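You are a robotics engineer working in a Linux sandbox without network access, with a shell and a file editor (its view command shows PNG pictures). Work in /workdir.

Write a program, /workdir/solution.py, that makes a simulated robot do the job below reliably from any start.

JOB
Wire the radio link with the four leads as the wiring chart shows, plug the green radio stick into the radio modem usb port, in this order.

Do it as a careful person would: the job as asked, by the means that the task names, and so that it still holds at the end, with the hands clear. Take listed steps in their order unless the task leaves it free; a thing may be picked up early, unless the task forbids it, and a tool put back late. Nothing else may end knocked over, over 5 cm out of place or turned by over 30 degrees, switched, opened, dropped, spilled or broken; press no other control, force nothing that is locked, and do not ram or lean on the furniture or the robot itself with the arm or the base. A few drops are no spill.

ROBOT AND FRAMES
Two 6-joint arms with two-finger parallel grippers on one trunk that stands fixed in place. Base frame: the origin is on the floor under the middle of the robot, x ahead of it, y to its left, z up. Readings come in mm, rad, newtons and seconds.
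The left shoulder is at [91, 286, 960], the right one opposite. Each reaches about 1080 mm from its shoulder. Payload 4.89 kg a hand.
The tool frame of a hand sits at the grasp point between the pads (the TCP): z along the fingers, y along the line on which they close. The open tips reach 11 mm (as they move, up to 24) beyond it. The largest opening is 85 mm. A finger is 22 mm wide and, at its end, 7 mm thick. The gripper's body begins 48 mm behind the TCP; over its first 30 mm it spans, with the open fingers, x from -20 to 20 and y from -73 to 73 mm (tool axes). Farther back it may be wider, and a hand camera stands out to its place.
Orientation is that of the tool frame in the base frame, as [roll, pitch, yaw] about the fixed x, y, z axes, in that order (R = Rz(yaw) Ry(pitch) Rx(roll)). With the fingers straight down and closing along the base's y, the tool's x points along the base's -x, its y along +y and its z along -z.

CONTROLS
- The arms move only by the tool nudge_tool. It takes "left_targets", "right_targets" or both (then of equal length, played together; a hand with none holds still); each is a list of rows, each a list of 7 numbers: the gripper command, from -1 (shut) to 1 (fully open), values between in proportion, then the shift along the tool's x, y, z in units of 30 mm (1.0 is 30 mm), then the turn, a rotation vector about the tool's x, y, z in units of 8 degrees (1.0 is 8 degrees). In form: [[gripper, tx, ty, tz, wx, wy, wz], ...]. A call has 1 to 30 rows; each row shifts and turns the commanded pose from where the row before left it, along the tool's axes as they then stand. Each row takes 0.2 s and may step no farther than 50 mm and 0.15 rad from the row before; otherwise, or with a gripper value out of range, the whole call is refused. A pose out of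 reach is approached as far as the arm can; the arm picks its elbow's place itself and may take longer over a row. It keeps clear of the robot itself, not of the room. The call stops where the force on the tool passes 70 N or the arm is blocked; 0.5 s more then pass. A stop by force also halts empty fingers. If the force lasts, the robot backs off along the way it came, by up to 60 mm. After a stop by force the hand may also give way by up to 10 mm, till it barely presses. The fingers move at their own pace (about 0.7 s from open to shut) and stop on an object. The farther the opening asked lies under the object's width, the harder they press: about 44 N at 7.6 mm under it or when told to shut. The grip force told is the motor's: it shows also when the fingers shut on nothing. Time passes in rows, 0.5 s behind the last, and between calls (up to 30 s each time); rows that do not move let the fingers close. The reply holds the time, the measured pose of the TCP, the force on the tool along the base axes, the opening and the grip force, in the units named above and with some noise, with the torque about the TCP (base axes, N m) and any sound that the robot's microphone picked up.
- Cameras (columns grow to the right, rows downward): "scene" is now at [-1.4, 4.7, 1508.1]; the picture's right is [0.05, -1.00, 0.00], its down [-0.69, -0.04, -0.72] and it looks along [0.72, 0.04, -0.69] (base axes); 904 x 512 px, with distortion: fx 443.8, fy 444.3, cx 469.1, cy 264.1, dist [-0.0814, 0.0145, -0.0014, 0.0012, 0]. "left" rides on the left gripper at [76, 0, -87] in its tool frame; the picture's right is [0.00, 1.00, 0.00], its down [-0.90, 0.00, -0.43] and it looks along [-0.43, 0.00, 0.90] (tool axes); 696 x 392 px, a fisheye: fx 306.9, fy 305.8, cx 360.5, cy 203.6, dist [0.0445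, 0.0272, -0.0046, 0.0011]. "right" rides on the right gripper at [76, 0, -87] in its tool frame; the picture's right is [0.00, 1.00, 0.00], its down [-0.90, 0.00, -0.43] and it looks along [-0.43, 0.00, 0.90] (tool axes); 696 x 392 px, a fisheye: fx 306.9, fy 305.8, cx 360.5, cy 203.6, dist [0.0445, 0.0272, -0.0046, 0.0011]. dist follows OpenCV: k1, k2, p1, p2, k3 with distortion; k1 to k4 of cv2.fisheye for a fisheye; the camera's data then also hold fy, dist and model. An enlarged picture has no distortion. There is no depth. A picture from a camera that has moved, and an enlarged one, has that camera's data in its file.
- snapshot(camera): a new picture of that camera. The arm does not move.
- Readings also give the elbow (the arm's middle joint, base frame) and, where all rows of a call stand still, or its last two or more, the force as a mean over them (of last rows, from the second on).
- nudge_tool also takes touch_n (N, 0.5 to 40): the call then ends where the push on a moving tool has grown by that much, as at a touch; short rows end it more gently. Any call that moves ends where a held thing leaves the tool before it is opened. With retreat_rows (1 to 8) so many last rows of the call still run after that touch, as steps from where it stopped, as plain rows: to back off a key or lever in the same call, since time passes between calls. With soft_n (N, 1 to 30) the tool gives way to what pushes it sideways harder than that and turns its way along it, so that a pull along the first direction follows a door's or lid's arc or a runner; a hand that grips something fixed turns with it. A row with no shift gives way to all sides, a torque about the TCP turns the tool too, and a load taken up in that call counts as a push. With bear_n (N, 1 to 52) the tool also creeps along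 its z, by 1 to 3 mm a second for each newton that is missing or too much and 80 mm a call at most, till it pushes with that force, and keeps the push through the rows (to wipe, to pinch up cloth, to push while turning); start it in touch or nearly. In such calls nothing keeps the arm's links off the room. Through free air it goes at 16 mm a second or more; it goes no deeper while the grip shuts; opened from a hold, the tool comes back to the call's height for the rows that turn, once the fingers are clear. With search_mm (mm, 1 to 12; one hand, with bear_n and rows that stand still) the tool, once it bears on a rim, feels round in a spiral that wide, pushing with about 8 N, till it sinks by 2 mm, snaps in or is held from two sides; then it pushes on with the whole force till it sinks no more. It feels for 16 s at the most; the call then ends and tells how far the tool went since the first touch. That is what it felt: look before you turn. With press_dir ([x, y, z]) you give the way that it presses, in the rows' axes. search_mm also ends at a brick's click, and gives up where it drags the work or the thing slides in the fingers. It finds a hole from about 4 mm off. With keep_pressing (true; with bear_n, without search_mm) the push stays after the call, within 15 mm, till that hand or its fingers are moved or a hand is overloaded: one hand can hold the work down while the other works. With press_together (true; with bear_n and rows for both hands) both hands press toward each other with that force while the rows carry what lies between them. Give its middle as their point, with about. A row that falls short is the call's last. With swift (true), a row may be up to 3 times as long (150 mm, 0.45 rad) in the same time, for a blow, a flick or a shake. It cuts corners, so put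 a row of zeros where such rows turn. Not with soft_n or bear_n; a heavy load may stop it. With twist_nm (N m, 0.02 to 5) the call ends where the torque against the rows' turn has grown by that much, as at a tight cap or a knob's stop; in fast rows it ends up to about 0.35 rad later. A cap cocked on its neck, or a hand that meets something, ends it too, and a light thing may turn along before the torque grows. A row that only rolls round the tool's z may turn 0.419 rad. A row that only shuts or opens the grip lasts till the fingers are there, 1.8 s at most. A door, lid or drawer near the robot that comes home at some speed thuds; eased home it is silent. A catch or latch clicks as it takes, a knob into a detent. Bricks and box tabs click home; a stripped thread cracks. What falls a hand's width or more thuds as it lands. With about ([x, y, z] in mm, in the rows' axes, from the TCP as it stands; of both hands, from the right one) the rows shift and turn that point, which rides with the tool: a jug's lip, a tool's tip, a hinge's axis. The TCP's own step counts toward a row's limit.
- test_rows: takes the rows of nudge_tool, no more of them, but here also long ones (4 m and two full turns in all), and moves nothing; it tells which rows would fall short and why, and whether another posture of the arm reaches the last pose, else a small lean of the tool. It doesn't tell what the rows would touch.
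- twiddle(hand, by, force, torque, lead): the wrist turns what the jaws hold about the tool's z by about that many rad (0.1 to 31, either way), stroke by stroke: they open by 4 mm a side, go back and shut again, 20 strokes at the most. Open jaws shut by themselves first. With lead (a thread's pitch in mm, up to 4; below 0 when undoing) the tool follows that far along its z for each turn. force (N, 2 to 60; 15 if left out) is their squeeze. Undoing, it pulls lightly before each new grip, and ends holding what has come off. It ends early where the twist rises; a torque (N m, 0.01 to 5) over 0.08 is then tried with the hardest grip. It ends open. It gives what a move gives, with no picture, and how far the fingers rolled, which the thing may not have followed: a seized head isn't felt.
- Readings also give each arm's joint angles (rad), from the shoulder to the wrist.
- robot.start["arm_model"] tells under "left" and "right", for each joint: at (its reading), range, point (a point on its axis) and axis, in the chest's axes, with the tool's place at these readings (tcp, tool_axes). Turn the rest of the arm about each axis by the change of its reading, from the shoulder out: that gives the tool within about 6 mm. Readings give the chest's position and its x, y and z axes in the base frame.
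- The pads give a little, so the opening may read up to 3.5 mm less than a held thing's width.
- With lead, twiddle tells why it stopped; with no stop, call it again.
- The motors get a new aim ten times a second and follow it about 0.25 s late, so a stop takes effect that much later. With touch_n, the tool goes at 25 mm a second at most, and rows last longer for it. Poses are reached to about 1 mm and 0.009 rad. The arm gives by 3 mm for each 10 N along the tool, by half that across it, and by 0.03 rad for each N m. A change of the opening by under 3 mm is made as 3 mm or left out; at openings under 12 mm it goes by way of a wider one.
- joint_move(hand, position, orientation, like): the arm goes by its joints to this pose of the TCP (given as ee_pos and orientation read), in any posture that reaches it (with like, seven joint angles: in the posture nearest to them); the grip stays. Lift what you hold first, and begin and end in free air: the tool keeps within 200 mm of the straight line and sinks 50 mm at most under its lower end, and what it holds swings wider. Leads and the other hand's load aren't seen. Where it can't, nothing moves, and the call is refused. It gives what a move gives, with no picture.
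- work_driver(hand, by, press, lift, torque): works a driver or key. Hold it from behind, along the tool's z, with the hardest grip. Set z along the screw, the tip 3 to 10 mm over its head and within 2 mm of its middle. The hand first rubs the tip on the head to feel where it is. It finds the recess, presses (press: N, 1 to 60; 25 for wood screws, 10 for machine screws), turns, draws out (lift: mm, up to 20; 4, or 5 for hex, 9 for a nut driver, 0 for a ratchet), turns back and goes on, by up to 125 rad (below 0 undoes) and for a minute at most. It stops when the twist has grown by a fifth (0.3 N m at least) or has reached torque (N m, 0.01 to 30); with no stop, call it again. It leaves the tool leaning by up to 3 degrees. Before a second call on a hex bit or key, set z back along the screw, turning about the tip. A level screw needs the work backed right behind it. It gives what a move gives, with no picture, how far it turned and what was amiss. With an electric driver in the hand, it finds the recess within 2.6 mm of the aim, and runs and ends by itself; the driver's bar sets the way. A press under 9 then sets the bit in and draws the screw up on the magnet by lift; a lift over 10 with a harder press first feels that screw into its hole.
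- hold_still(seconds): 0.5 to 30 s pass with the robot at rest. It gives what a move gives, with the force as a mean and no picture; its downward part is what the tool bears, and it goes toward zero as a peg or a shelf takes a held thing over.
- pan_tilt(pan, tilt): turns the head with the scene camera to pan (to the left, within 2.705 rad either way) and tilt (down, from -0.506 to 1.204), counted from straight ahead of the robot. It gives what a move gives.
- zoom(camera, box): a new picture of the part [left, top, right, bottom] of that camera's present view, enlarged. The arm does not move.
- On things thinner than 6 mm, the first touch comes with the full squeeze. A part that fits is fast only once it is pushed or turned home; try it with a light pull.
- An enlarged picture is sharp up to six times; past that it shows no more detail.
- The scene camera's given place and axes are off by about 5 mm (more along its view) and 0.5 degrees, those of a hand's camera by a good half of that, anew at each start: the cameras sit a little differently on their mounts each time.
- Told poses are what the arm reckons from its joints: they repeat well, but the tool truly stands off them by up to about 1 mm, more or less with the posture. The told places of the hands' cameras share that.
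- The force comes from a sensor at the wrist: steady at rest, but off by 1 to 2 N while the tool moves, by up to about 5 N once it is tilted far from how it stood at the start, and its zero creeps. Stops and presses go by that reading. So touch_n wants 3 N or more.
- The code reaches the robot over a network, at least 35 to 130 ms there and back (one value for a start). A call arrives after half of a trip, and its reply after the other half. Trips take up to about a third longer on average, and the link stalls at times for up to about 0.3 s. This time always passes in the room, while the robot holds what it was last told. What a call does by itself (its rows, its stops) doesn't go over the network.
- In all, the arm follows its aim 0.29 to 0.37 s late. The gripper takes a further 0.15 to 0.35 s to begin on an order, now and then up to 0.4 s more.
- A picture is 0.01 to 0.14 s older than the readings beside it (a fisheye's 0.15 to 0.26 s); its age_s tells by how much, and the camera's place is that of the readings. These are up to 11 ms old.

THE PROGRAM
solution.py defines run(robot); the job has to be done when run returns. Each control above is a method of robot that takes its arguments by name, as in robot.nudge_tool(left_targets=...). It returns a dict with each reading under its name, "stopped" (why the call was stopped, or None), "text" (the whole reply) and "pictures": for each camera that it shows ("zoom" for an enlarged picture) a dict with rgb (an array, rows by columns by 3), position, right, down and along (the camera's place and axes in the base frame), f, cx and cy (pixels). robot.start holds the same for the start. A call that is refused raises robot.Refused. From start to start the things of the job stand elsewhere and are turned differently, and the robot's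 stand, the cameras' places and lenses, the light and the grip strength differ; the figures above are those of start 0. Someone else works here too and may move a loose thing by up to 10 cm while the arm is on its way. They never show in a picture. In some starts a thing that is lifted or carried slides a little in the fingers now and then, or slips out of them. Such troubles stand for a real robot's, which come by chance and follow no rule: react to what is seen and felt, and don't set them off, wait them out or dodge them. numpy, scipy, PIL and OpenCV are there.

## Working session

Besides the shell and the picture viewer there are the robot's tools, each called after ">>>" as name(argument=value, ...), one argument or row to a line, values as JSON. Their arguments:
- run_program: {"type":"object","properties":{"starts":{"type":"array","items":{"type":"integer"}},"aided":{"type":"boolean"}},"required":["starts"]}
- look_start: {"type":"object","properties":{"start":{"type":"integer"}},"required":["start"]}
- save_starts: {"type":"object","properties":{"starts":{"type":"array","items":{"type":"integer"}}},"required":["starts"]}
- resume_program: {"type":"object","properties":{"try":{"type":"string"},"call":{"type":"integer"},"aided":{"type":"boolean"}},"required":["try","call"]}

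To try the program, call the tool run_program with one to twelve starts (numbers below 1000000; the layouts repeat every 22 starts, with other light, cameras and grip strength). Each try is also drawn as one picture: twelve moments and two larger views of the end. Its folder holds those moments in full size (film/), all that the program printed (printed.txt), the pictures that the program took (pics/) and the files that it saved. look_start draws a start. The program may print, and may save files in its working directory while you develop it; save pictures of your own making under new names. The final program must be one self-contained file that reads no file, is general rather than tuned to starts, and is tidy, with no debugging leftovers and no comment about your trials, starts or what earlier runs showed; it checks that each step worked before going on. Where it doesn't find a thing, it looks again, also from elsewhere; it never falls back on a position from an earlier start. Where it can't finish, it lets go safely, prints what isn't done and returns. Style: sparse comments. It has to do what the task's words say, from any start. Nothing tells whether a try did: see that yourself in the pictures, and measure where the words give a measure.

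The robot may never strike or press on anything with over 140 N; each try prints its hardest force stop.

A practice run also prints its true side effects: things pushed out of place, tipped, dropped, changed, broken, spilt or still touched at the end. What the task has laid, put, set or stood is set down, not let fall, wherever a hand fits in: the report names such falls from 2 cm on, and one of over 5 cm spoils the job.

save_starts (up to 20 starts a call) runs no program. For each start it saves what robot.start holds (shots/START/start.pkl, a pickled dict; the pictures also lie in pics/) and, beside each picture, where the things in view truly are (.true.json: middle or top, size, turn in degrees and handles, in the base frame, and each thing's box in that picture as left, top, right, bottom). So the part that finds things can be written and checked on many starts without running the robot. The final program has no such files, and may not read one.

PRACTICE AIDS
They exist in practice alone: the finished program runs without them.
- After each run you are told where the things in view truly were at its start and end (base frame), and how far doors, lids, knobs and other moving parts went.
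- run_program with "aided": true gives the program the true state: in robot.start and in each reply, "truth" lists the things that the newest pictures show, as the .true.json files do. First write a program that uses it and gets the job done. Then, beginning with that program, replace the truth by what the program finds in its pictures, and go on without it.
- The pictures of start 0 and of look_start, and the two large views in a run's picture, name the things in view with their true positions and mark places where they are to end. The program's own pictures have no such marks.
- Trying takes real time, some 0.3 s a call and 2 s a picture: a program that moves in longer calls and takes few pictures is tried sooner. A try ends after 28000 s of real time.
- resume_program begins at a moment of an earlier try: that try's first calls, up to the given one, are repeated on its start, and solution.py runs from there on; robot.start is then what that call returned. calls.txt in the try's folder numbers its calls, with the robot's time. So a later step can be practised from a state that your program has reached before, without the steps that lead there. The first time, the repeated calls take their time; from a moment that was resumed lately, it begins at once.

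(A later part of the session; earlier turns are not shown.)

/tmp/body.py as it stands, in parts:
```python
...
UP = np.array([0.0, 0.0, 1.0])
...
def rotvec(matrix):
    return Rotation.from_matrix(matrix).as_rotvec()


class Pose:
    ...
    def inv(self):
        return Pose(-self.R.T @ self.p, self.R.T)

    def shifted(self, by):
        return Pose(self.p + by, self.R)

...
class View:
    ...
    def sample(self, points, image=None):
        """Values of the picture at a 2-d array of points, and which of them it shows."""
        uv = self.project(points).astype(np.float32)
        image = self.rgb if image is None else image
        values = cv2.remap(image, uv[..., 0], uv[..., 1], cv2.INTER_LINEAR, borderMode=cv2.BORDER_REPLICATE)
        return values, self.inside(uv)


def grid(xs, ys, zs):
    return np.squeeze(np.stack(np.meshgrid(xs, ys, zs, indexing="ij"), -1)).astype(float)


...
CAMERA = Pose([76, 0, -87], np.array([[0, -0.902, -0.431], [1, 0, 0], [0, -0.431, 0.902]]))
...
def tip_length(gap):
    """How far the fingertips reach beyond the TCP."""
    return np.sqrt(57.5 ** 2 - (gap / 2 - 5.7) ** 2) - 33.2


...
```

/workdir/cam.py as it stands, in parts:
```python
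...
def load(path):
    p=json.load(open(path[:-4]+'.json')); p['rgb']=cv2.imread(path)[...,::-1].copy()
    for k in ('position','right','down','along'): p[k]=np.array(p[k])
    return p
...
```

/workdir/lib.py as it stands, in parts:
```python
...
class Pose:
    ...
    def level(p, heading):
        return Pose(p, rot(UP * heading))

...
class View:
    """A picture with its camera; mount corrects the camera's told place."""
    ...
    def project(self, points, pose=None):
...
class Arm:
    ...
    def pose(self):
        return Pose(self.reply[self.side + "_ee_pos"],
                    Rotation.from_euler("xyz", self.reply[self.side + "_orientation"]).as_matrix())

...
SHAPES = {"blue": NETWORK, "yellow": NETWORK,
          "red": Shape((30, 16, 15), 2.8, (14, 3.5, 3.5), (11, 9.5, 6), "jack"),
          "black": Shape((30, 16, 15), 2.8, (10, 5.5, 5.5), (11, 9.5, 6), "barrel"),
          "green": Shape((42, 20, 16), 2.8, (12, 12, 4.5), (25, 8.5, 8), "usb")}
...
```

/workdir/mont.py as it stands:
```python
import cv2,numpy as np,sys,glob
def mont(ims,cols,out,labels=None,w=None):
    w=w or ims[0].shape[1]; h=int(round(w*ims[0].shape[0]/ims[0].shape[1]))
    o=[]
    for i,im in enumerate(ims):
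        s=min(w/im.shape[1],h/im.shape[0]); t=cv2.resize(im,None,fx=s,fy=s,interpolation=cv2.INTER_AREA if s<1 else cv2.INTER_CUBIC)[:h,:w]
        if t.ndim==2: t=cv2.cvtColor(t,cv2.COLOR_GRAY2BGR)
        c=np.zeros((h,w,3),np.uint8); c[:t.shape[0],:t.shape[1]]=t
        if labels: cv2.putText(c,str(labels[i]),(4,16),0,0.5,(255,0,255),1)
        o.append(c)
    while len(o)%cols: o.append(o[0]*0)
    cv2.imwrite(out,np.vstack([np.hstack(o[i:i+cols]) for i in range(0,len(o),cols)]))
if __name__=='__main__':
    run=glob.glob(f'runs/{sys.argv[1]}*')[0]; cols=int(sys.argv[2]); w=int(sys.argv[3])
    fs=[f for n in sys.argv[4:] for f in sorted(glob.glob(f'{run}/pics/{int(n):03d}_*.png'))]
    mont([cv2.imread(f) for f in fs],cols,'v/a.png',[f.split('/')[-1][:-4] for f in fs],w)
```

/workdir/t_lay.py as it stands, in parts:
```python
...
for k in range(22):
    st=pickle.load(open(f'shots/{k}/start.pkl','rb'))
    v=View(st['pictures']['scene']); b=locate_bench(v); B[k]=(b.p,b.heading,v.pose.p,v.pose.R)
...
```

```bash
cd /workdir && grep -n -B12 -A8 -i "force\|stopp" runs/007_start13/log.txt | cut -c1-220 | head -70; grep -A12 "plug green" runs/007_start3/log.txt runs/007_start8/log.txt | cut -c1-200; grep -h "^bench\|^ports" runs/007_*/log.txt | tr '\n' ';' | cut -c1-2500
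```

```text
35-    left 5 t 59.90 [797.1 357.9 813.0] F [0.2 0.2 0.0] gap 40.30 
36-    left 4 t 61.40 [797.2 358.2 767.4] F [-0.1 0.0 0.6] gap 40.30 
37-    left 1 t 63.00 [797.2 358.2 767.6] F [0.5 0.3 1.0] gap 15.90 
38-    left 3 t 64.40 [797.0 358.0 800.2] F [0.2 0.1 -0.3] gap 15.90 
39-    left 3 t 65.70 [797.3 358.2 767.8] F [-0.6 0.2 1.1] gap 15.90 
40-    left 1 t 67.00 [797.3 358.2 767.8] F [-0.2 0.1 0.2] gap 39.70 
41-    left 4 t 68.40 [797.5 358.0 812.5] F [-0.1 0.4 0.0] gap 39.70 
42-plug blue [-184.2 289.1 6.6] 5.95 left 287.61 170.39 171.95
43-    left 5 t 70.10 [754.6 344.3 815.3] F [0.0 0.3 0.0] gap 39.70 
44-    left 4 t 71.70 [703.1 339.7 812.2] F [-0.2 0.0 0.1] gap 39.70 
45-    left 4 t 73.20 [702.4 339.4 766.8] F [0.1 0.0 0.5] gap 39.70 
46-    left 1 t 74.10 [703.8 338.6 768.2] F [-0.5 0.3 0.6] gap 39.70 
47:    left 1 t 75.80 [714.2 326.9 797.8] F [0.1 -0.2 0.2] gap 0.00 stopped in row 1 (left hand): the force on the tool passed its limit at 217 N (the readings are from after the
48-    left 2 t 77.00 [702.5 340.2 799.2] F [-0.2 0.0 0.2] gap 0.00 
49-    left 3 t 78.30 [702.4 340.1 769.3] F [-2.0 0.8 8.4] gap 0.00 
50-    left 1 t 80.60 [702.3 340.1 770.3] F [0.0 0.4 0.6] gap 40.00 
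51-    left 4 t 82.10 [702.1 340.1 811.2] F [0.3 0.0 -0.1] gap 40.00 
52-plug red [-76.8 204.9 6.6] 6.95 left 216.69 64.07 64.07
53-    left 6 t 84.00 [809.6 255.6 811.4] F [-0.1 0.1 0.4] gap 40.00 
54-plug blue [-173.3 185.1 6.6] 5.95 left 269.96 159.67 161.13
55-    left 5 t 85.80 [712.9 236.0 810.9] F [0.0 -0.1 0.1] gap 40.00 
runs/007_start3/log.txt:plug green [-11.7 489.4 6.8] 14.86 left 168.52 5.56 17.27
runs/007_start3/log.txt-    left 1 t 53.30 [446.6 488.8 1130.0] F [-0.1 -0.3 0.1] gap 39.90 
runs/007_start3/log.txt-    left 17 t 57.50 [925.1 502.2 836.0] F [-0.5 -0.2 0.2] gap 39.90 
runs/007_start3/log.txt-    left 5 t 59.60 [874.5 489.3 813.2] F [0.3 0.1 -0.3] gap 39.90 
runs/007_start3/log.txt-    left 4 t 61.40 [874.9 489.5 768.7] F [0.0 0.0 -0.3] gap 39.90 
runs/007_start3/log.txt-    left 1 t 62.40 [875.0 488.4 768.5] F [-0.4 -0.2 -0.4] gap 39.90 
runs/007_start3/log.txt-    left 1 t 64.00 [875.0 488.4 768.4] F [-0.1 -0.4 -0.6] gap 0.00 
runs/007_start3/log.txt-    left 3 t 65.50 [874.8 489.1 801.4] F [-0.2 0.2 -0.8] gap 0.00 
runs/007_start3/log.txt-    left 3 t 67.00 [874.7 489.1 768.2] F [0.1 -0.1 -0.2] gap 0.00 
runs/007_start3/log.txt-    left 1 t 68.80 [874.6 489.1 768.2] F [0.1 -0.1 -0.2] gap 39.90 
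runs/007_start3/log.txt-    left 4 t 70.40 [874.6 488.9 813.7] F [0.0 -0.3 -0.9] gap 39.90 
runs/007_start3/log.txt-plug blue [-107.4 262.5 5.8] -34.14 left 228.25 76.38 80.85
runs/007_start3/log.txt-    left 11 t 73.50 [824.2 238.1 816.4] F [0.0 -0.6 0.1] gap 39.90 
--
runs/007_start8/log.txt:plug green [-29.8 478.1 8.2] -27.00 left 178.60 1.04 14.67
runs/007_start8/log.txt-    left 1 t 52.70 [447.5 488.5 1130.9] F [0.0 -0.3 0.4] gap 40.20 
runs/007_start8/log.txt-    left 16 t 56.70 [904.4 456.7 815.1] F [-0.1 -0.2 0.2] gap 40.20 
runs/007_start8/log.txt-    left 5 t 58.60 [858.2 481.1 812.9] F [-0.3 -0.4 0.7] gap 40.20 
runs/007_start8/log.txt-plug blue [-79.5 272.4 7.2] -23.00 left 225.24 59.34 60.22
runs/007_start8/log.txt-    left 10 t 61.60 [856.6 254.3 815.1] F [-0.4 -0.4 0.6] gap 40.20 
runs/007_start8/log.txt-    left 5 t 63.50 [808.5 274.2 812.5] F [-0.3 -0.8 0.4] gap 40.20 
runs/007_start8/log.txt-    left 4 t 65.20 [808.8 274.2 767.1] F [0.1 0.1 0.5] gap 40.20 
runs/007_start8/log.txt-    left 1 t 66.20 [808.7 275.3 767.2] F [0.2 -0.3 0.4] gap 40.20 
runs/007_start8/log.txt-    left 1 t 67.90 [808.7 275.2 767.2] F [0.3 -0.5 0.4] gap 16.00 
runs/007_start8/log.txt-    left 3 t 69.40 [808.6 274.1 800.6] F [-0.7 -0.1 0.1] gap 16.00 
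runs/007_start8/log.txt-    left 3 t 70.90 [808.4 274.3 767.2] F [-0.1 0.0 0.8] gap 16.00 
runs/007_start8/log.txt-    left 1 t 72.70 [808.4 274.4 767.3] F [0.2 -0.1 0.9] gap 40.20 
bench guess [907.9 45.2 738.0] -0.22 11;ports scene 11;ports scene 11;ports scene 8;ports left 3;ports left 7;ports left 7;ports left 8;ports left 8;ports right 7;ports right 7;ports right 7;ports right 10;ports right 10;bench [894.5 51.0 740.4] 0.05 [-8.8 1.2 -11.0 -4.6 1.5 -2.8] [2.9 -0.9 -1.0 -3.8 -8.1 -2.2] [-1.0 -1.4 -6.2 -1.8 0.2 -0.8];bench guess [900.0 -11.2 740.4] -0.06 12;ports scene 11;ports scene 9;ports scene 8;ports left 3;ports left 7;ports left 8;ports left 8;ports left 8;ports right 7;ports right 7;ports right 7;ports right 10;ports right 10;bench [895.2 1.3 741.2] 0.14 [-6.9 0.4 -4.6 -1.4 -2.5 -5.3] [1.5 0.4 -0.9 -6.1 10.4 -0.0] [0.6 -0.8 3.3 -5.9 -0.1 -6.7];bench guess [897.3 -14.1 735.5] -0.19 13;ports scene 13;ports scene 10;ports scene 8;ports left 7;ports left 6;ports left 7;ports left 8;ports left 8;ports right 7;ports right 7;ports right 7;ports right 10;ports right 10;bench [894.6 -0.0 739.8] 0.00 [-10.8 -0.7 -4.7 0.8 1.9 -7.4] [1.5 0.9 -0.9 -3.5 -2.5 1.8] [1.0 -1.9 -2.6 3.5 3.0 1.7];bench guess [639.5 66.5 733.7] -44.87 10;ports scene 10;ports scene 10;ports scene 11;ports left 2;ports left 7;ports left 7;ports left 8;ports left 9;ports right 7;ports right 7;ports right 7;ports right 10;ports right 10;bench [633.8 75.8 741.4] -44.85 [-6.3 -3.3 -7.6 -5.8 -2.1 -0.8] [0.6 0.2 -1.1 -5.0 1.6 1.5] [2.2 1.4 1.1 -0.9 1.2 -0.1];
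```

```bash
cd /workdir && cat > t_close.py <<'E'
import os,time,sys; os.environ.setdefault('OFFLINE','0')
from lib import *
import pickle,glob
from mont import mont
np.set_printoptions(precision=1,suppress=True,linewidth=170)
def loadrun(f):
    p,h,data=pickle.load(open(f,'rb')); b=Pose.level(p,h)
    for d in data:
        v=View.__new__(View); v.__dict__=dict(d['view']); v.told=Pose(*v.told); v.pose=Pose(*v.pose); d['view']=v
        if d['tool']: d['tool']=Pose(*d['tool'])
        if d['plug']: d['plug']=Pose(*d['plug'])
    return b,data
def overlay(v,colour,pose,im=None,col=(255,0,255)):
    im=v.rgb[...,::-1].copy() if im is None else im
    s=SHAPES[colour]
    for part in (s.body,s.nose,s.tail):
        cv2.polylines(im,[np.int32(cv2.convexHull(np.float32(v.project(pose(part))))*16)],True,col,1,cv2.LINE_AA,4)
    return im
if __name__=='__main__':
    ims=[];lab=[]
    for f in sorted(glob.glob(f'runs/{sys.argv[1]}*/close.pkl')):
        b,data=loadrun(f)
        for d in data:
            if d['colour'] in sys.argv[2].split(',') and d['kind'] in sys.argv[3].split(','):
                ims.append(d['view'].rgb[...,::-1].copy()); lab.append(f.split('/')[1][9:]+' '+d['kind'])
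    mont(ims,int(sys.argv[4]),'v/a.png',lab,int(sys.argv[5]))
E
python3 t_close.py 007_start13 blue over,top,down,shut,held 3 520; sed -n 47p runs/007_start13/log.txt; grep -n "217" -r runs/007_start13/*.txt | cut -c1-600
```

```text
    left 1 t 75.80 [714.2 326.9 797.8] F [0.1 -0.2 0.2] gap 0.00 stopped in row 1 (left hand): the force on the tool passed its limit at 217 N (the readings are from after the
runs/007_start13/log.txt:47:    left 1 t 75.80 [714.2 326.9 797.8] F [0.1 -0.2 0.2] gap 0.00 stopped in row 1 (left hand): the force on the tool passed its limit at 217 N (the readings are from after the
```

View /workdir/v/a.png

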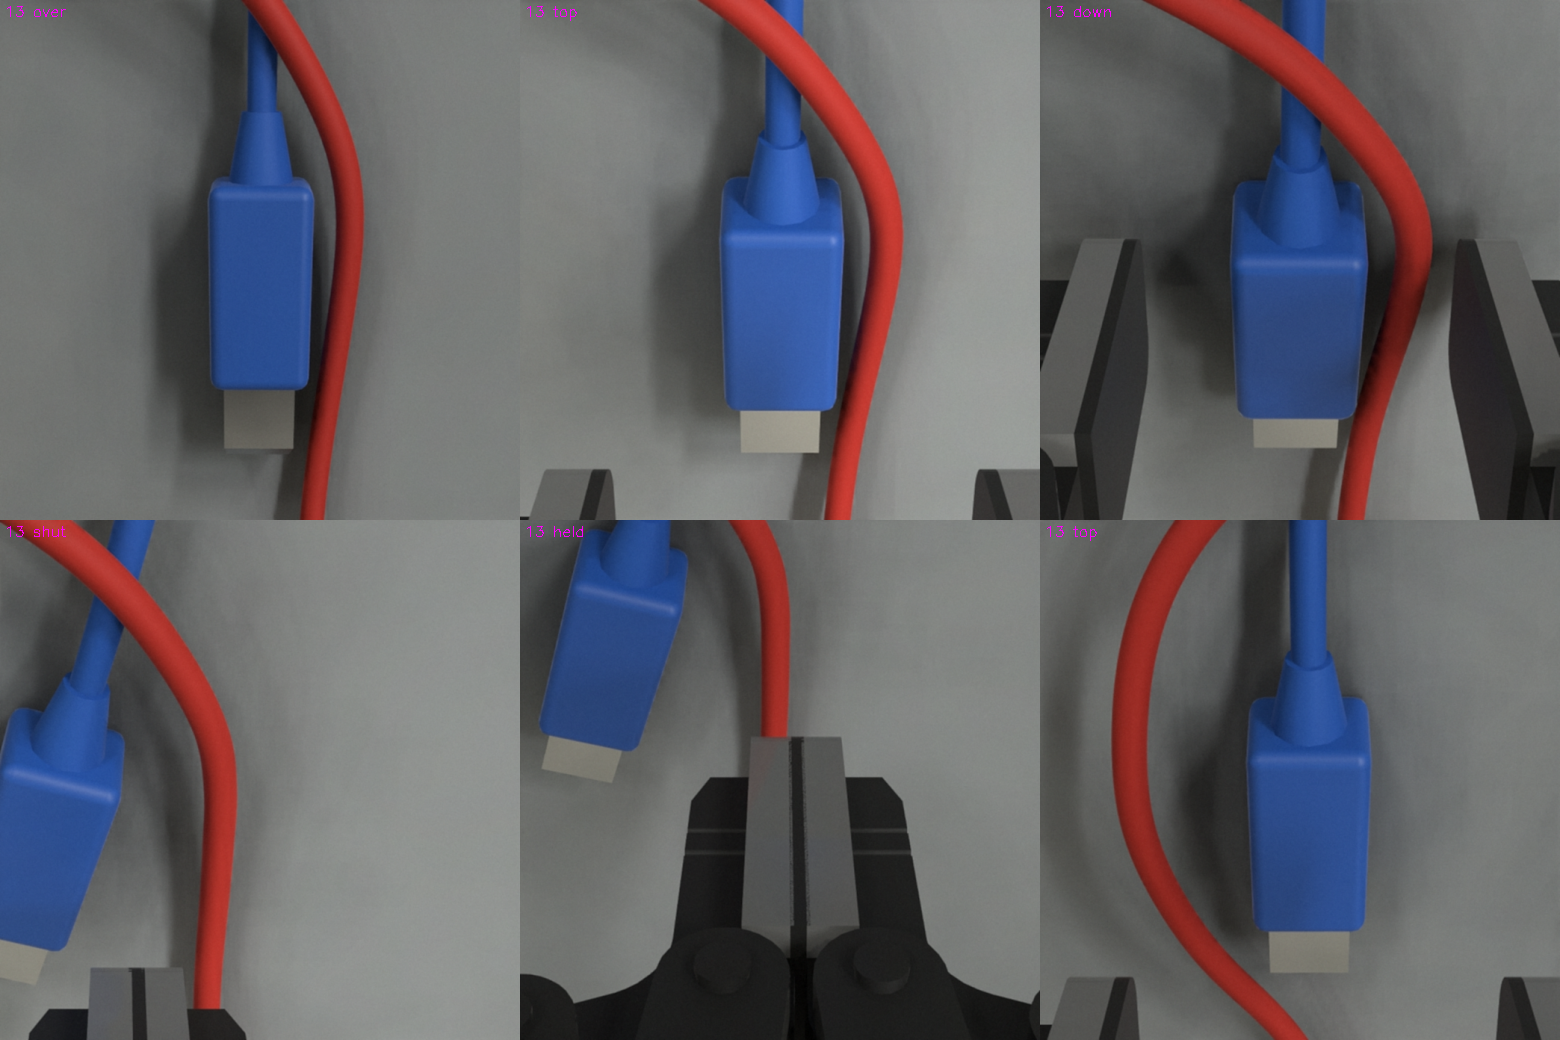

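```bash
cd /workdir
python3 t_close.py 007 black over,top,held 6 320
```

```text
(no output)
```

View /workdir/v/a.png

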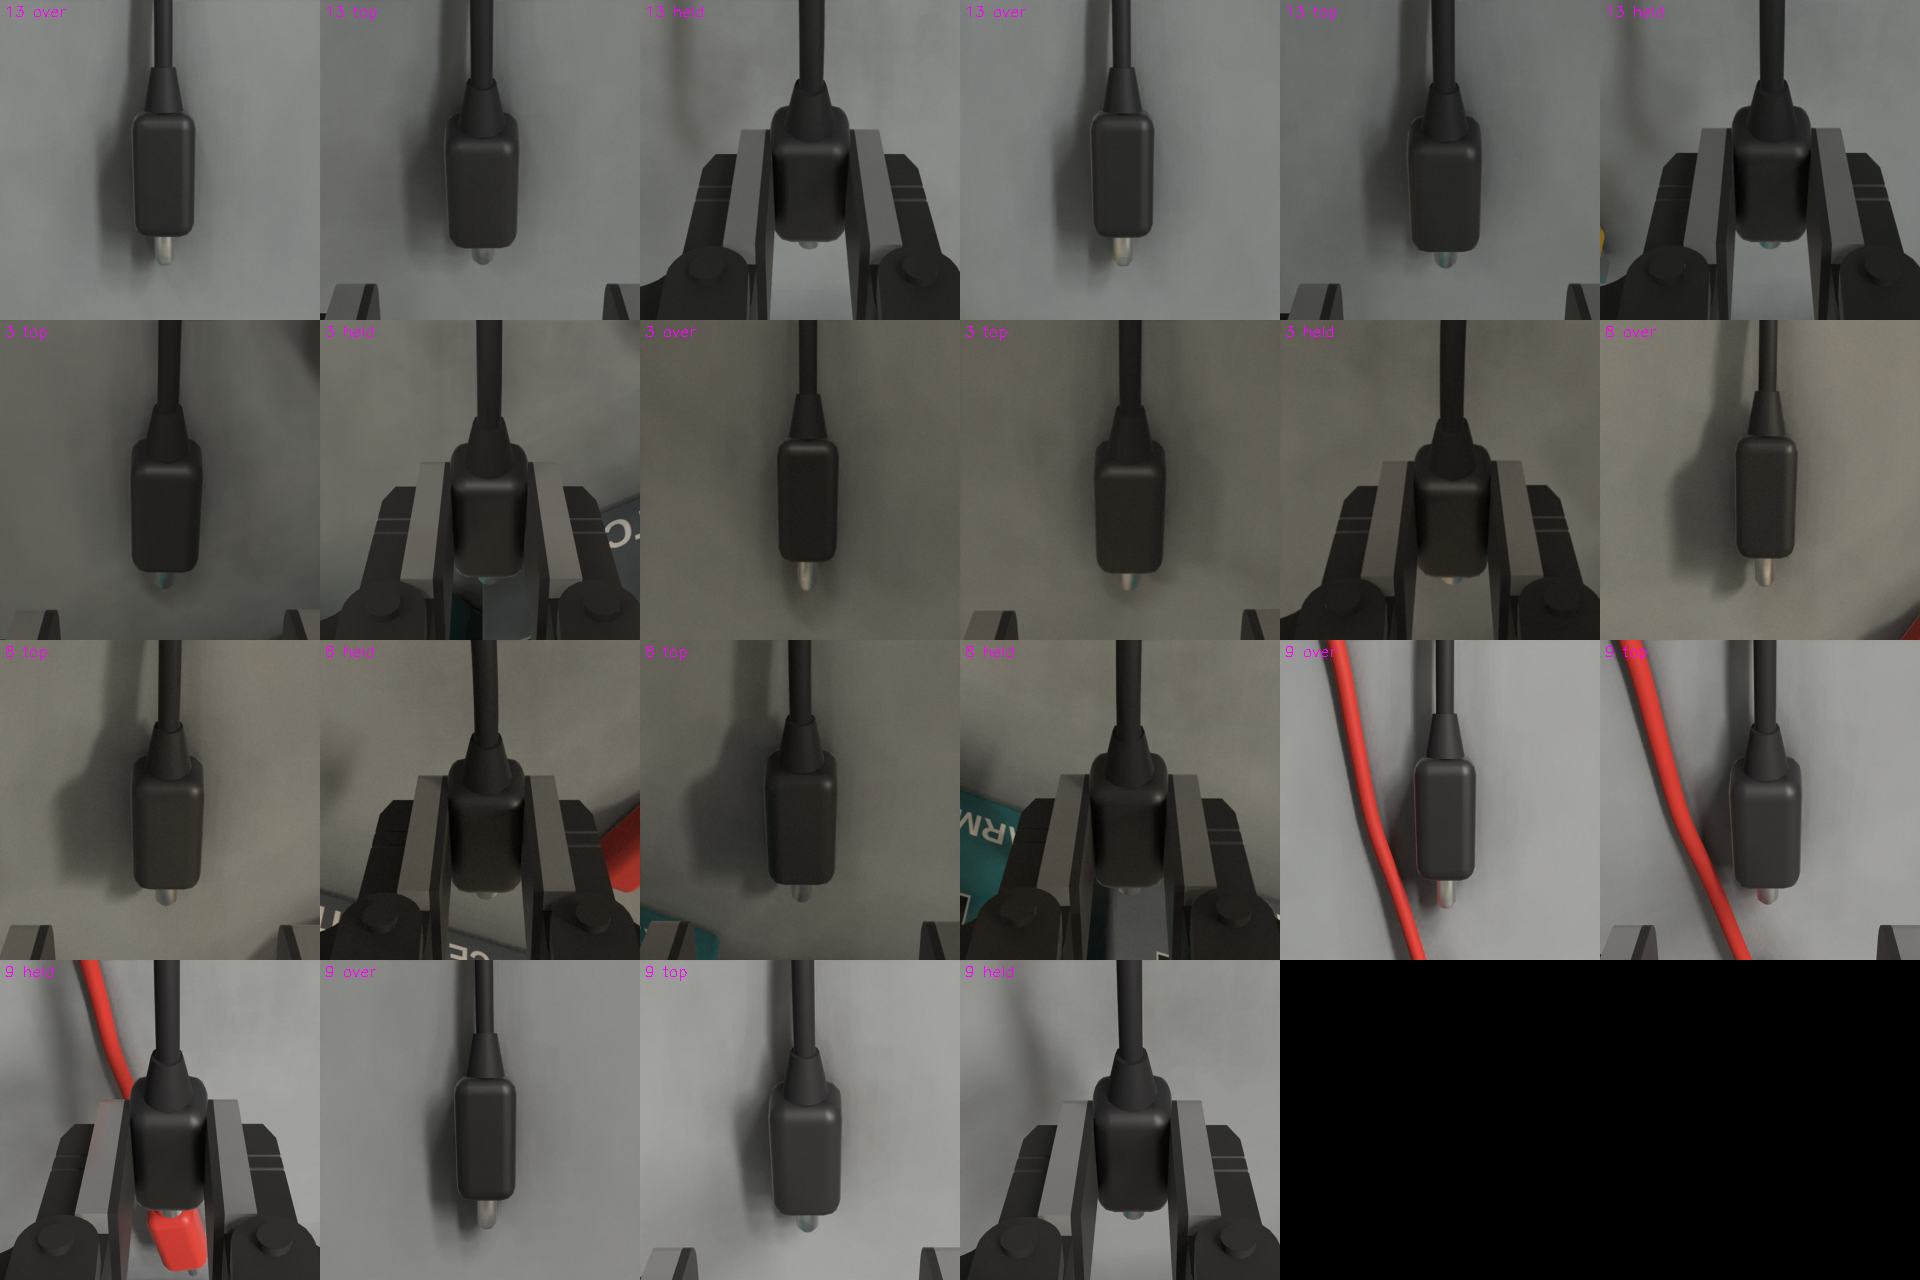

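```bash
cd /workdir && python3 - <<'E'
from t_close import *
ims=[];lab=[]
for k in (9,3,8):
    b,data=loadrun(f'runs/007_start{k}/close.pkl')
    for d in data:
        if d['colour'] in ('yellow','red','green') and d['kind'] in ('over','held') or d['colour']=='green':
            ims.append(overlay(d['view'],d['colour'],b*d['plug'].shifted(UP*33*(d['kind']=='held')))); lab.append(f"{k} {d['kind']}")
mont(ims,6,'v/a.png',lab,320)
E
```

```text
(no output)
```

View /workdir/v/a.png

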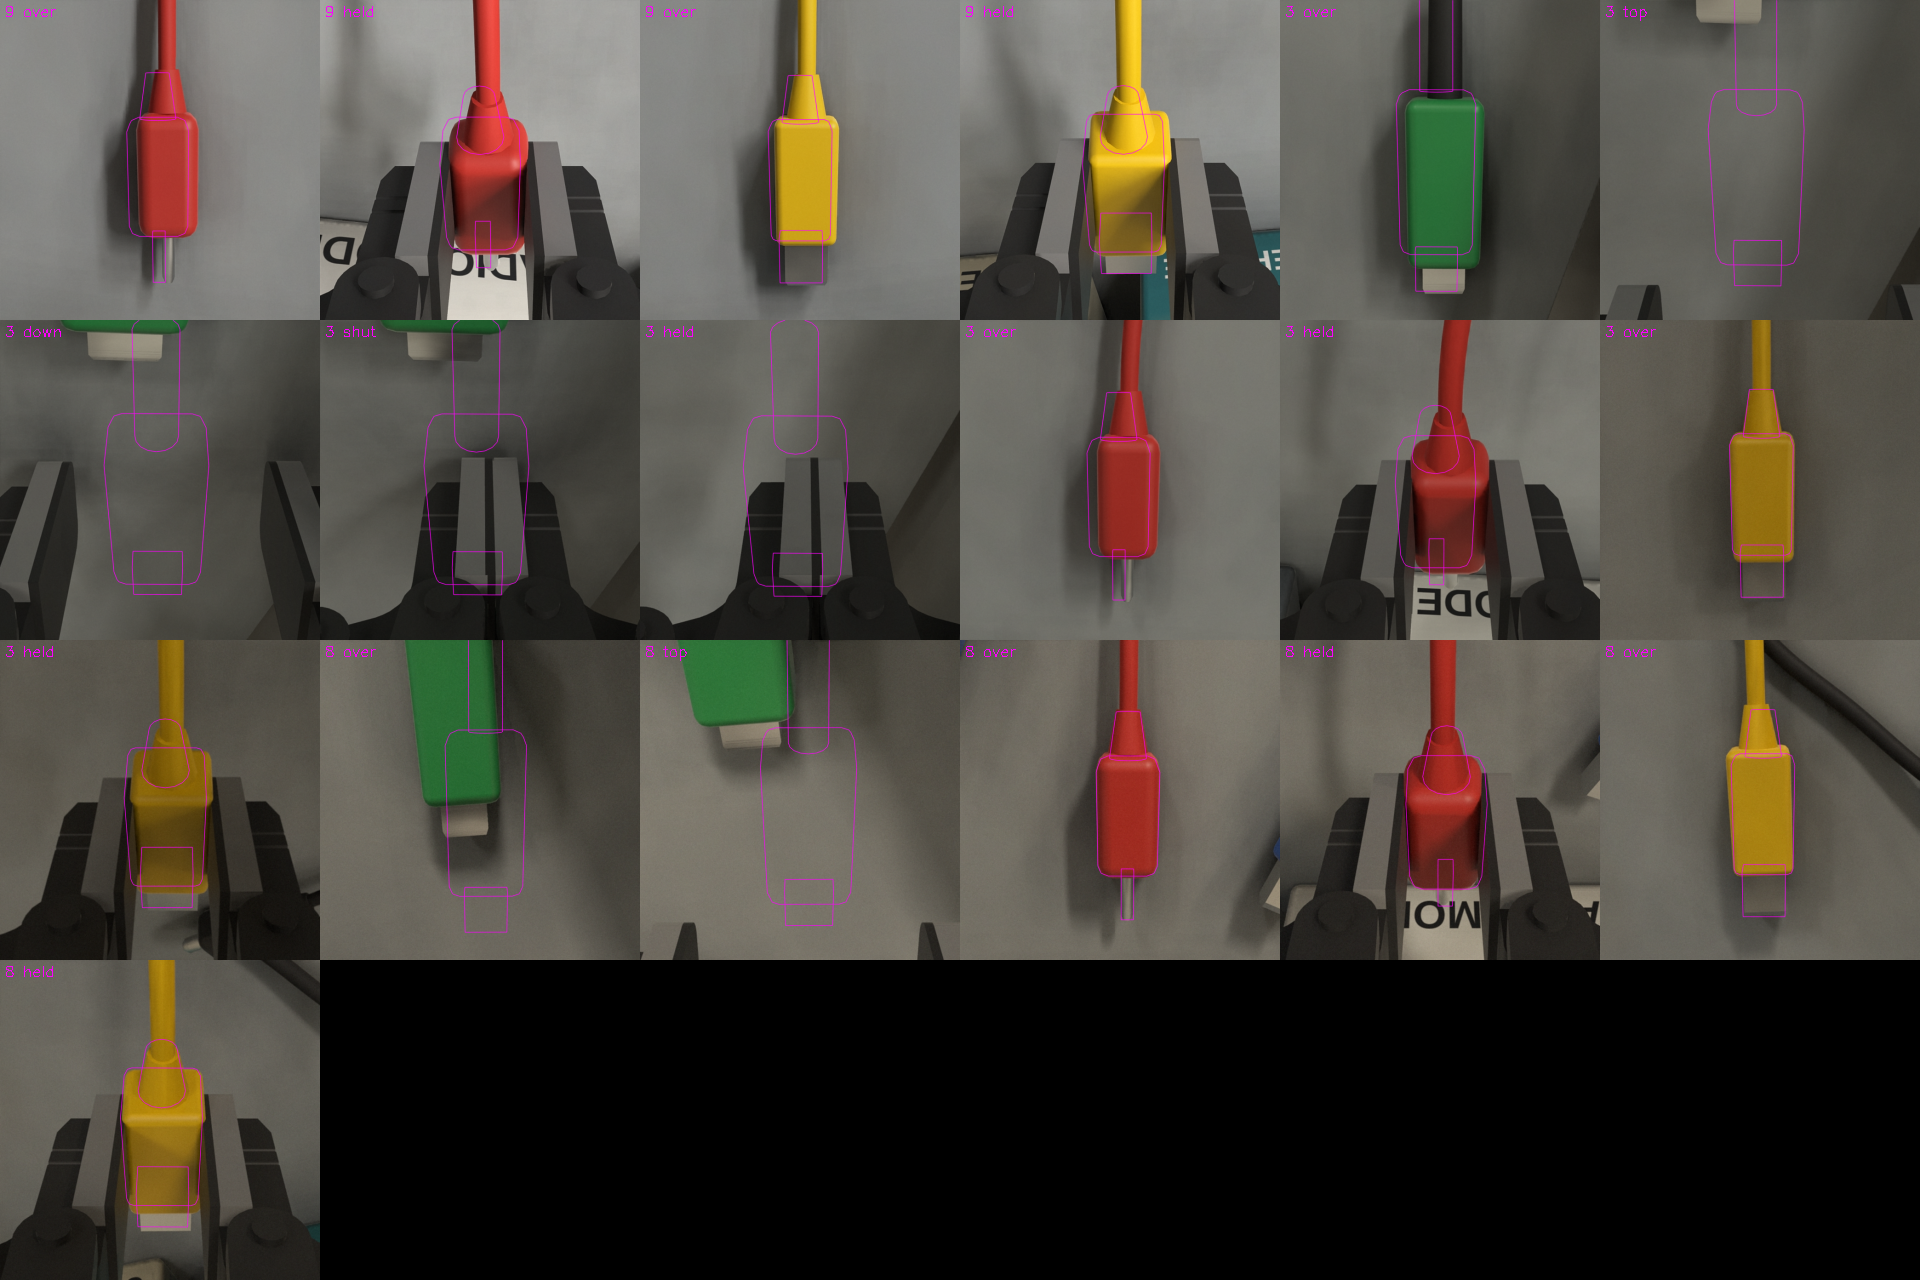

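```bash
cd /workdir && python3 - <<'E'
from t_close import *
ims=[]
for k,c in ((3,'green'),(13,'blue')):
    b,data=loadrun(f'runs/007_start{k}/close.pkl')
    for d in data:
        if d['colour']==c and d['kind'] in ('shut','held','down'):
            v=d['view']; cal=v.pose
            for pose in (v.told,cal):
                v.pose=pose
                im,_=v.sample(d['tool'](grid(11,np.arange(-35,35,0.2),np.arange(-25,35,0.2))))
                im=np.swapaxes(im,0,1)[::-1,:,::-1].copy(); im=np.clip(im*1.7,0,255).astype(np.uint8)
                g=d['gap']/2
                for y in (-g,g): cv2.line(im,(int((y+35)*5),0),(int((y+35)*5),299),(255,0,255),1)
                z=tip_length(d['gap']); cv2.line(im,(0,int(299-(z+25)*5)),(349,int(299-(z+25)*5)),(255,0,255),1)
                ims.append(im)
mont(ims,4,'v/a.png',None,440)
E
```

```text
(no output)
```

View /workdir/v/a.png

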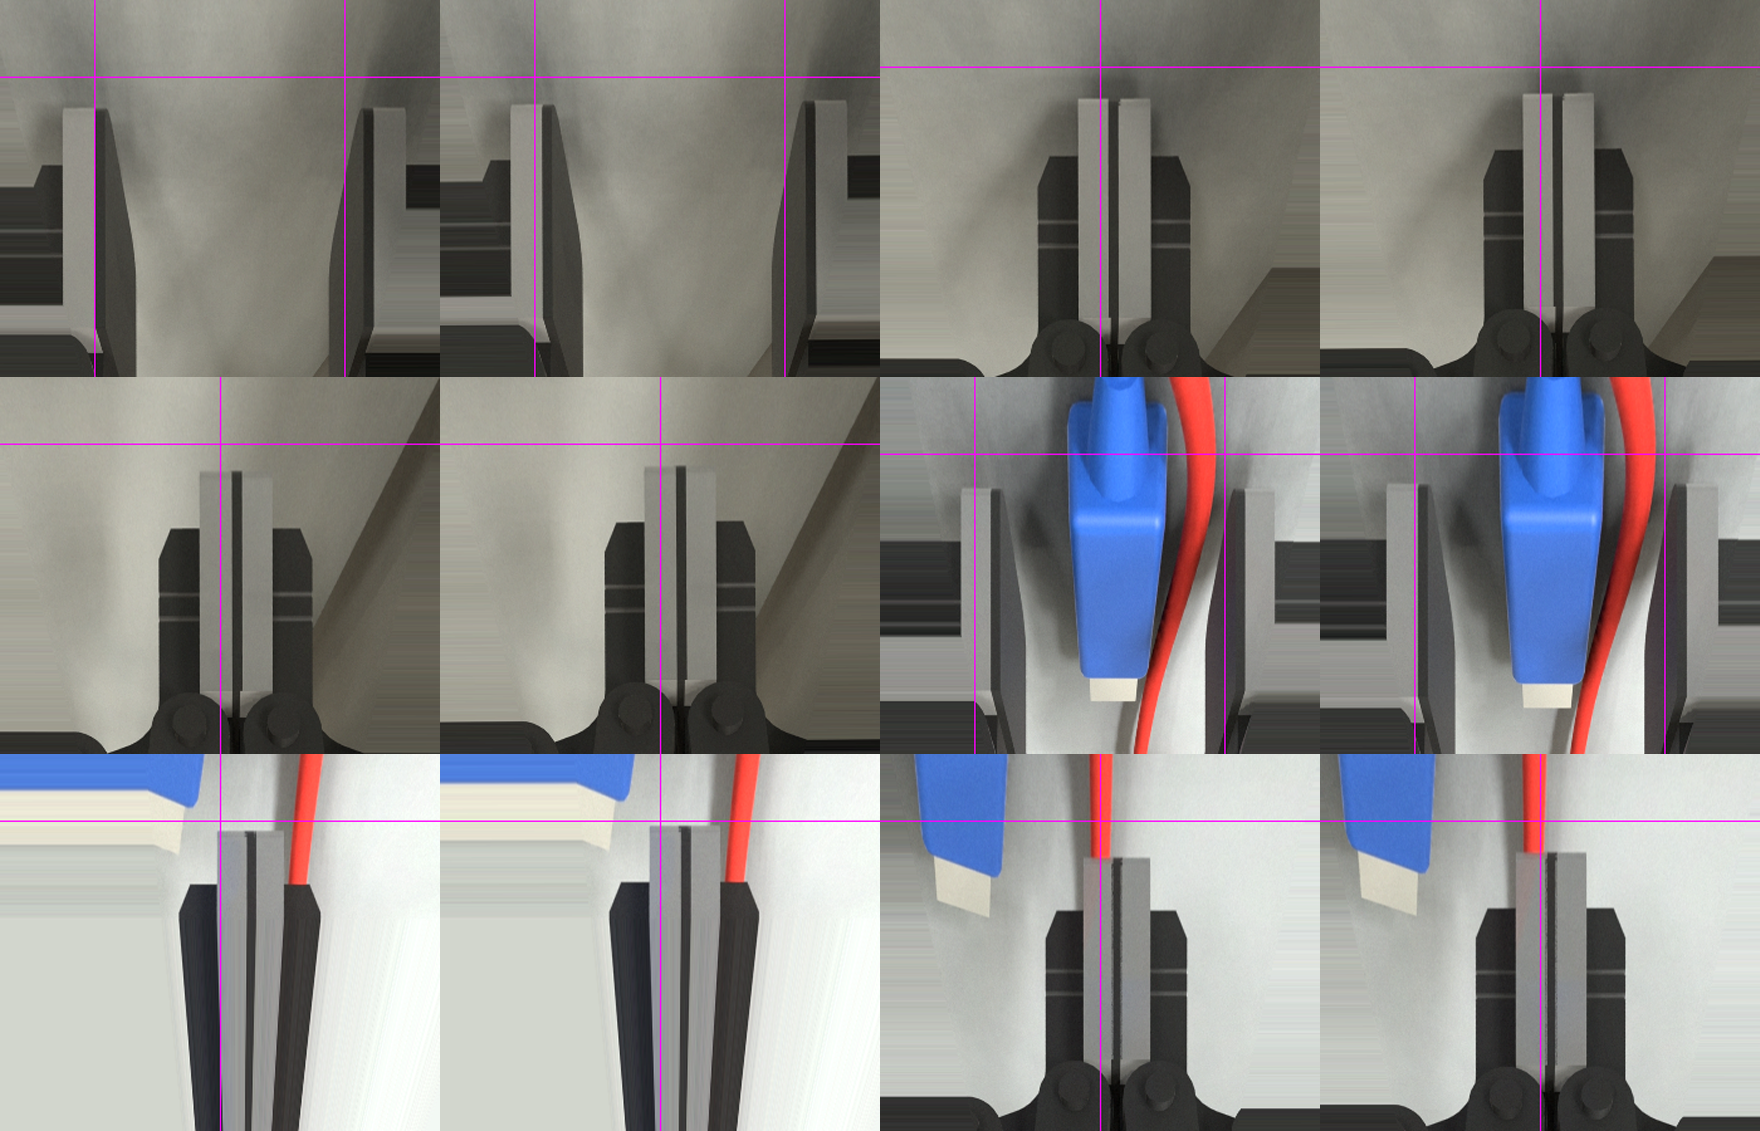

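```bash
cd /workdir && python3 - <<'E'
from t_close import *
ims=[];R=[]
for k in range(22):
    st=pickle.load(open(f'shots/{k}/start.pkl','rb')); o=[]
    for s in ('left','right'):
        t=Pose(st[s+'_ee_pos'],Rotation.from_euler('xyz',st[s+'_orientation']).as_matrix()); v=View(st['pictures'][s])
        c=t.inv()*v.told; R.append(np.r_[c.p,rotvec(CAMERA.R.T@c.R)*1000])
        im,_=v.sample(t(grid(11,np.arange(-70,70.01,0.2),np.arange(-35,25,0.2))))
        g=np.abs(ndimage.gaussian_filter1d(np.log(im.mean(-1)+8),1.5,axis=0,order=1))[:,60:200].mean(1)
        g[170:-170]=0
        c=np.convolve(g,g); j=np.argmax(c[700-60:700+61])-60
        o.append(j*0.1)
        if k<3: ims.append(np.swapaxes(im,0,1)[::-1,:,::-1].copy())
    print(k,np.round(o,1),end='; ')
print(np.mean(R,0),np.std(R,0))
mont(ims,2,'v/a.png',None,700)
E
```

```text
0 [ 0.2 -1.8]; 1 [-0.8  3.9]; 2 [-0.4 -0.6]; 3 [ 2.2 -0.8]; 4 [2.5 1.5]; 5 [-1.9 -0.4]; 6 [-3.1  1.3]; 7 [ 1.2 -1.6]; 8 [-1.5 -1.3]; 9 [-0.8 -0.2]; 10 [ 0.9 -2.1]; 11 [-1.4  0.1]; 12 [-0.8  2.2]; 13 [ 2.3 -1.9]; 14 [-2.4 -1.4]; 15 [-2.1  0.4]; 16 [ 1.5 -2.1]; 17 [1.2 0.1]; 18 [-2.6  1. ]; 19 [-3.3  3.2]; 20 [-1.4 -1.5]; 21 [0.  0.6]; [ 76.4  -0.  -87.3   0.8   0.    0. ] [0.6 0.6 0.3 0.9 1.1 1.1]
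```

View /workdir/v/a.png

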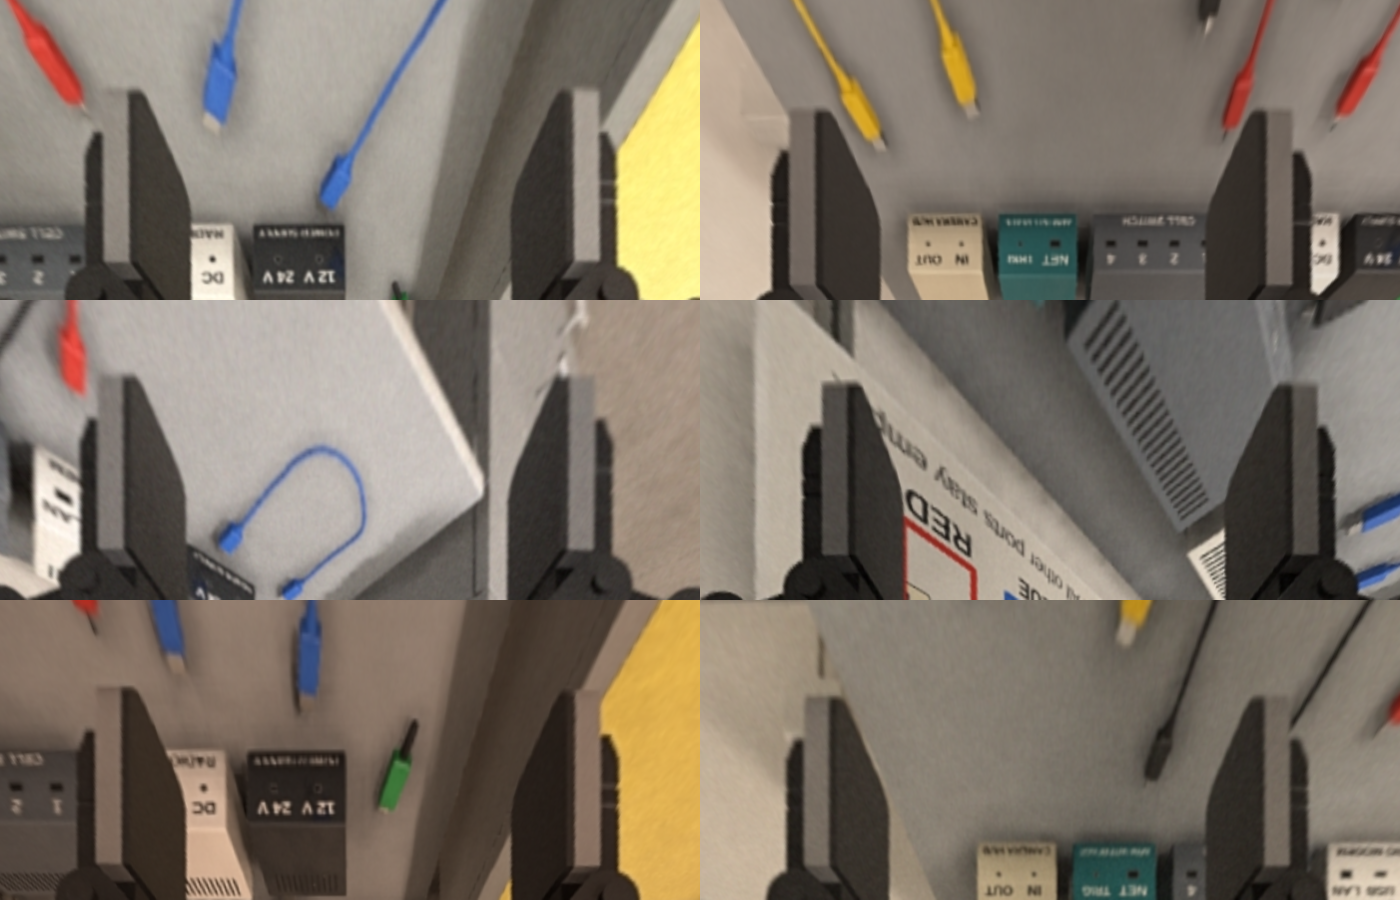

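```bash
cd /workdir && python3 - <<'E'
from t_close import *
np.set_printoptions(precision=2,suppress=True,linewidth=170)
for k in (9,13,3,8):
    b,data=loadrun(f'runs/007_start{k}/close.pkl')
    st=pickle.load(open(f'shots/{k}/start.pkl','rb'))
    for s in ('left','right'):
        P=[(d['tool'].inv()*d['view'].told).p for d in data if d['side']==s]
        t=Pose(st[s+'_ee_pos'],Rotation.from_euler('xyz',st[s+'_orientation']).as_matrix()); v=View(st['pictures'][s])
        print(k,s,len(P),np.median(P,0),np.std(P,0),(t.inv()*v.told).p)
E
```

```text
9 left 28 [ 77.36   0.64 -87.42] [0.2  0.28 0.24] [ 76.7    0.97 -87.  ]
9 right 0 nan nan [ 75.95  -0.02 -87.7 ]
13 left 23 [ 76.47   0.91 -86.94] [0.22 0.44 0.7 ] [ 76.7    0.83 -87.1 ]
13 right 6 [ 76.03  -0.21 -87.49] [0.11 0.28 0.18] [ 76.    -0.08 -87.6 ]
3 left 21 [ 76.95   0.85 -87.15] [0.34 0.37 0.16] [ 77.23   1.08 -87.05]
3 right 11 [ 75.96   0.02 -87.5 ] [0.26 0.27 0.12] [ 76.13   0.17 -87.45]
8 left 19 [ 76.99  -0.94 -87.16] [0.36 0.42 0.19] [ 77.03  -1.02 -87.15]
8 right 10 [ 76.16   0.28 -87.5 ] [0.17 0.12 0.17] [ 76.6    0.03 -87.4 ]
numpy/_core/fromnumeric.py:3860: RuntimeWarning: Mean of empty slice.
  return _methods._mean(a, axis=axis, dtype=dtype,
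numpy/_core/_methods.py:144: RuntimeWarning: invalid value encountered in scalar divide
  ret = ret.dtype.type(ret / rcount)
numpy/_core/_methods.py:222: RuntimeWarning: Degrees of freedom <= 0 for slice
  ret = _var(a, axis=axis, dtype=dtype, out=out, ddof=ddof,
numpy/_core/_methods.py:180: RuntimeWarning: invalid value encountered in divide
  arrmean = um.true_divide(arrmean, div, out=arrmean,
numpy/_core/_methods.py:214: RuntimeWarning: invalid value encountered in scalar divide
  ret = ret.dtype.type(ret / rcount)
```

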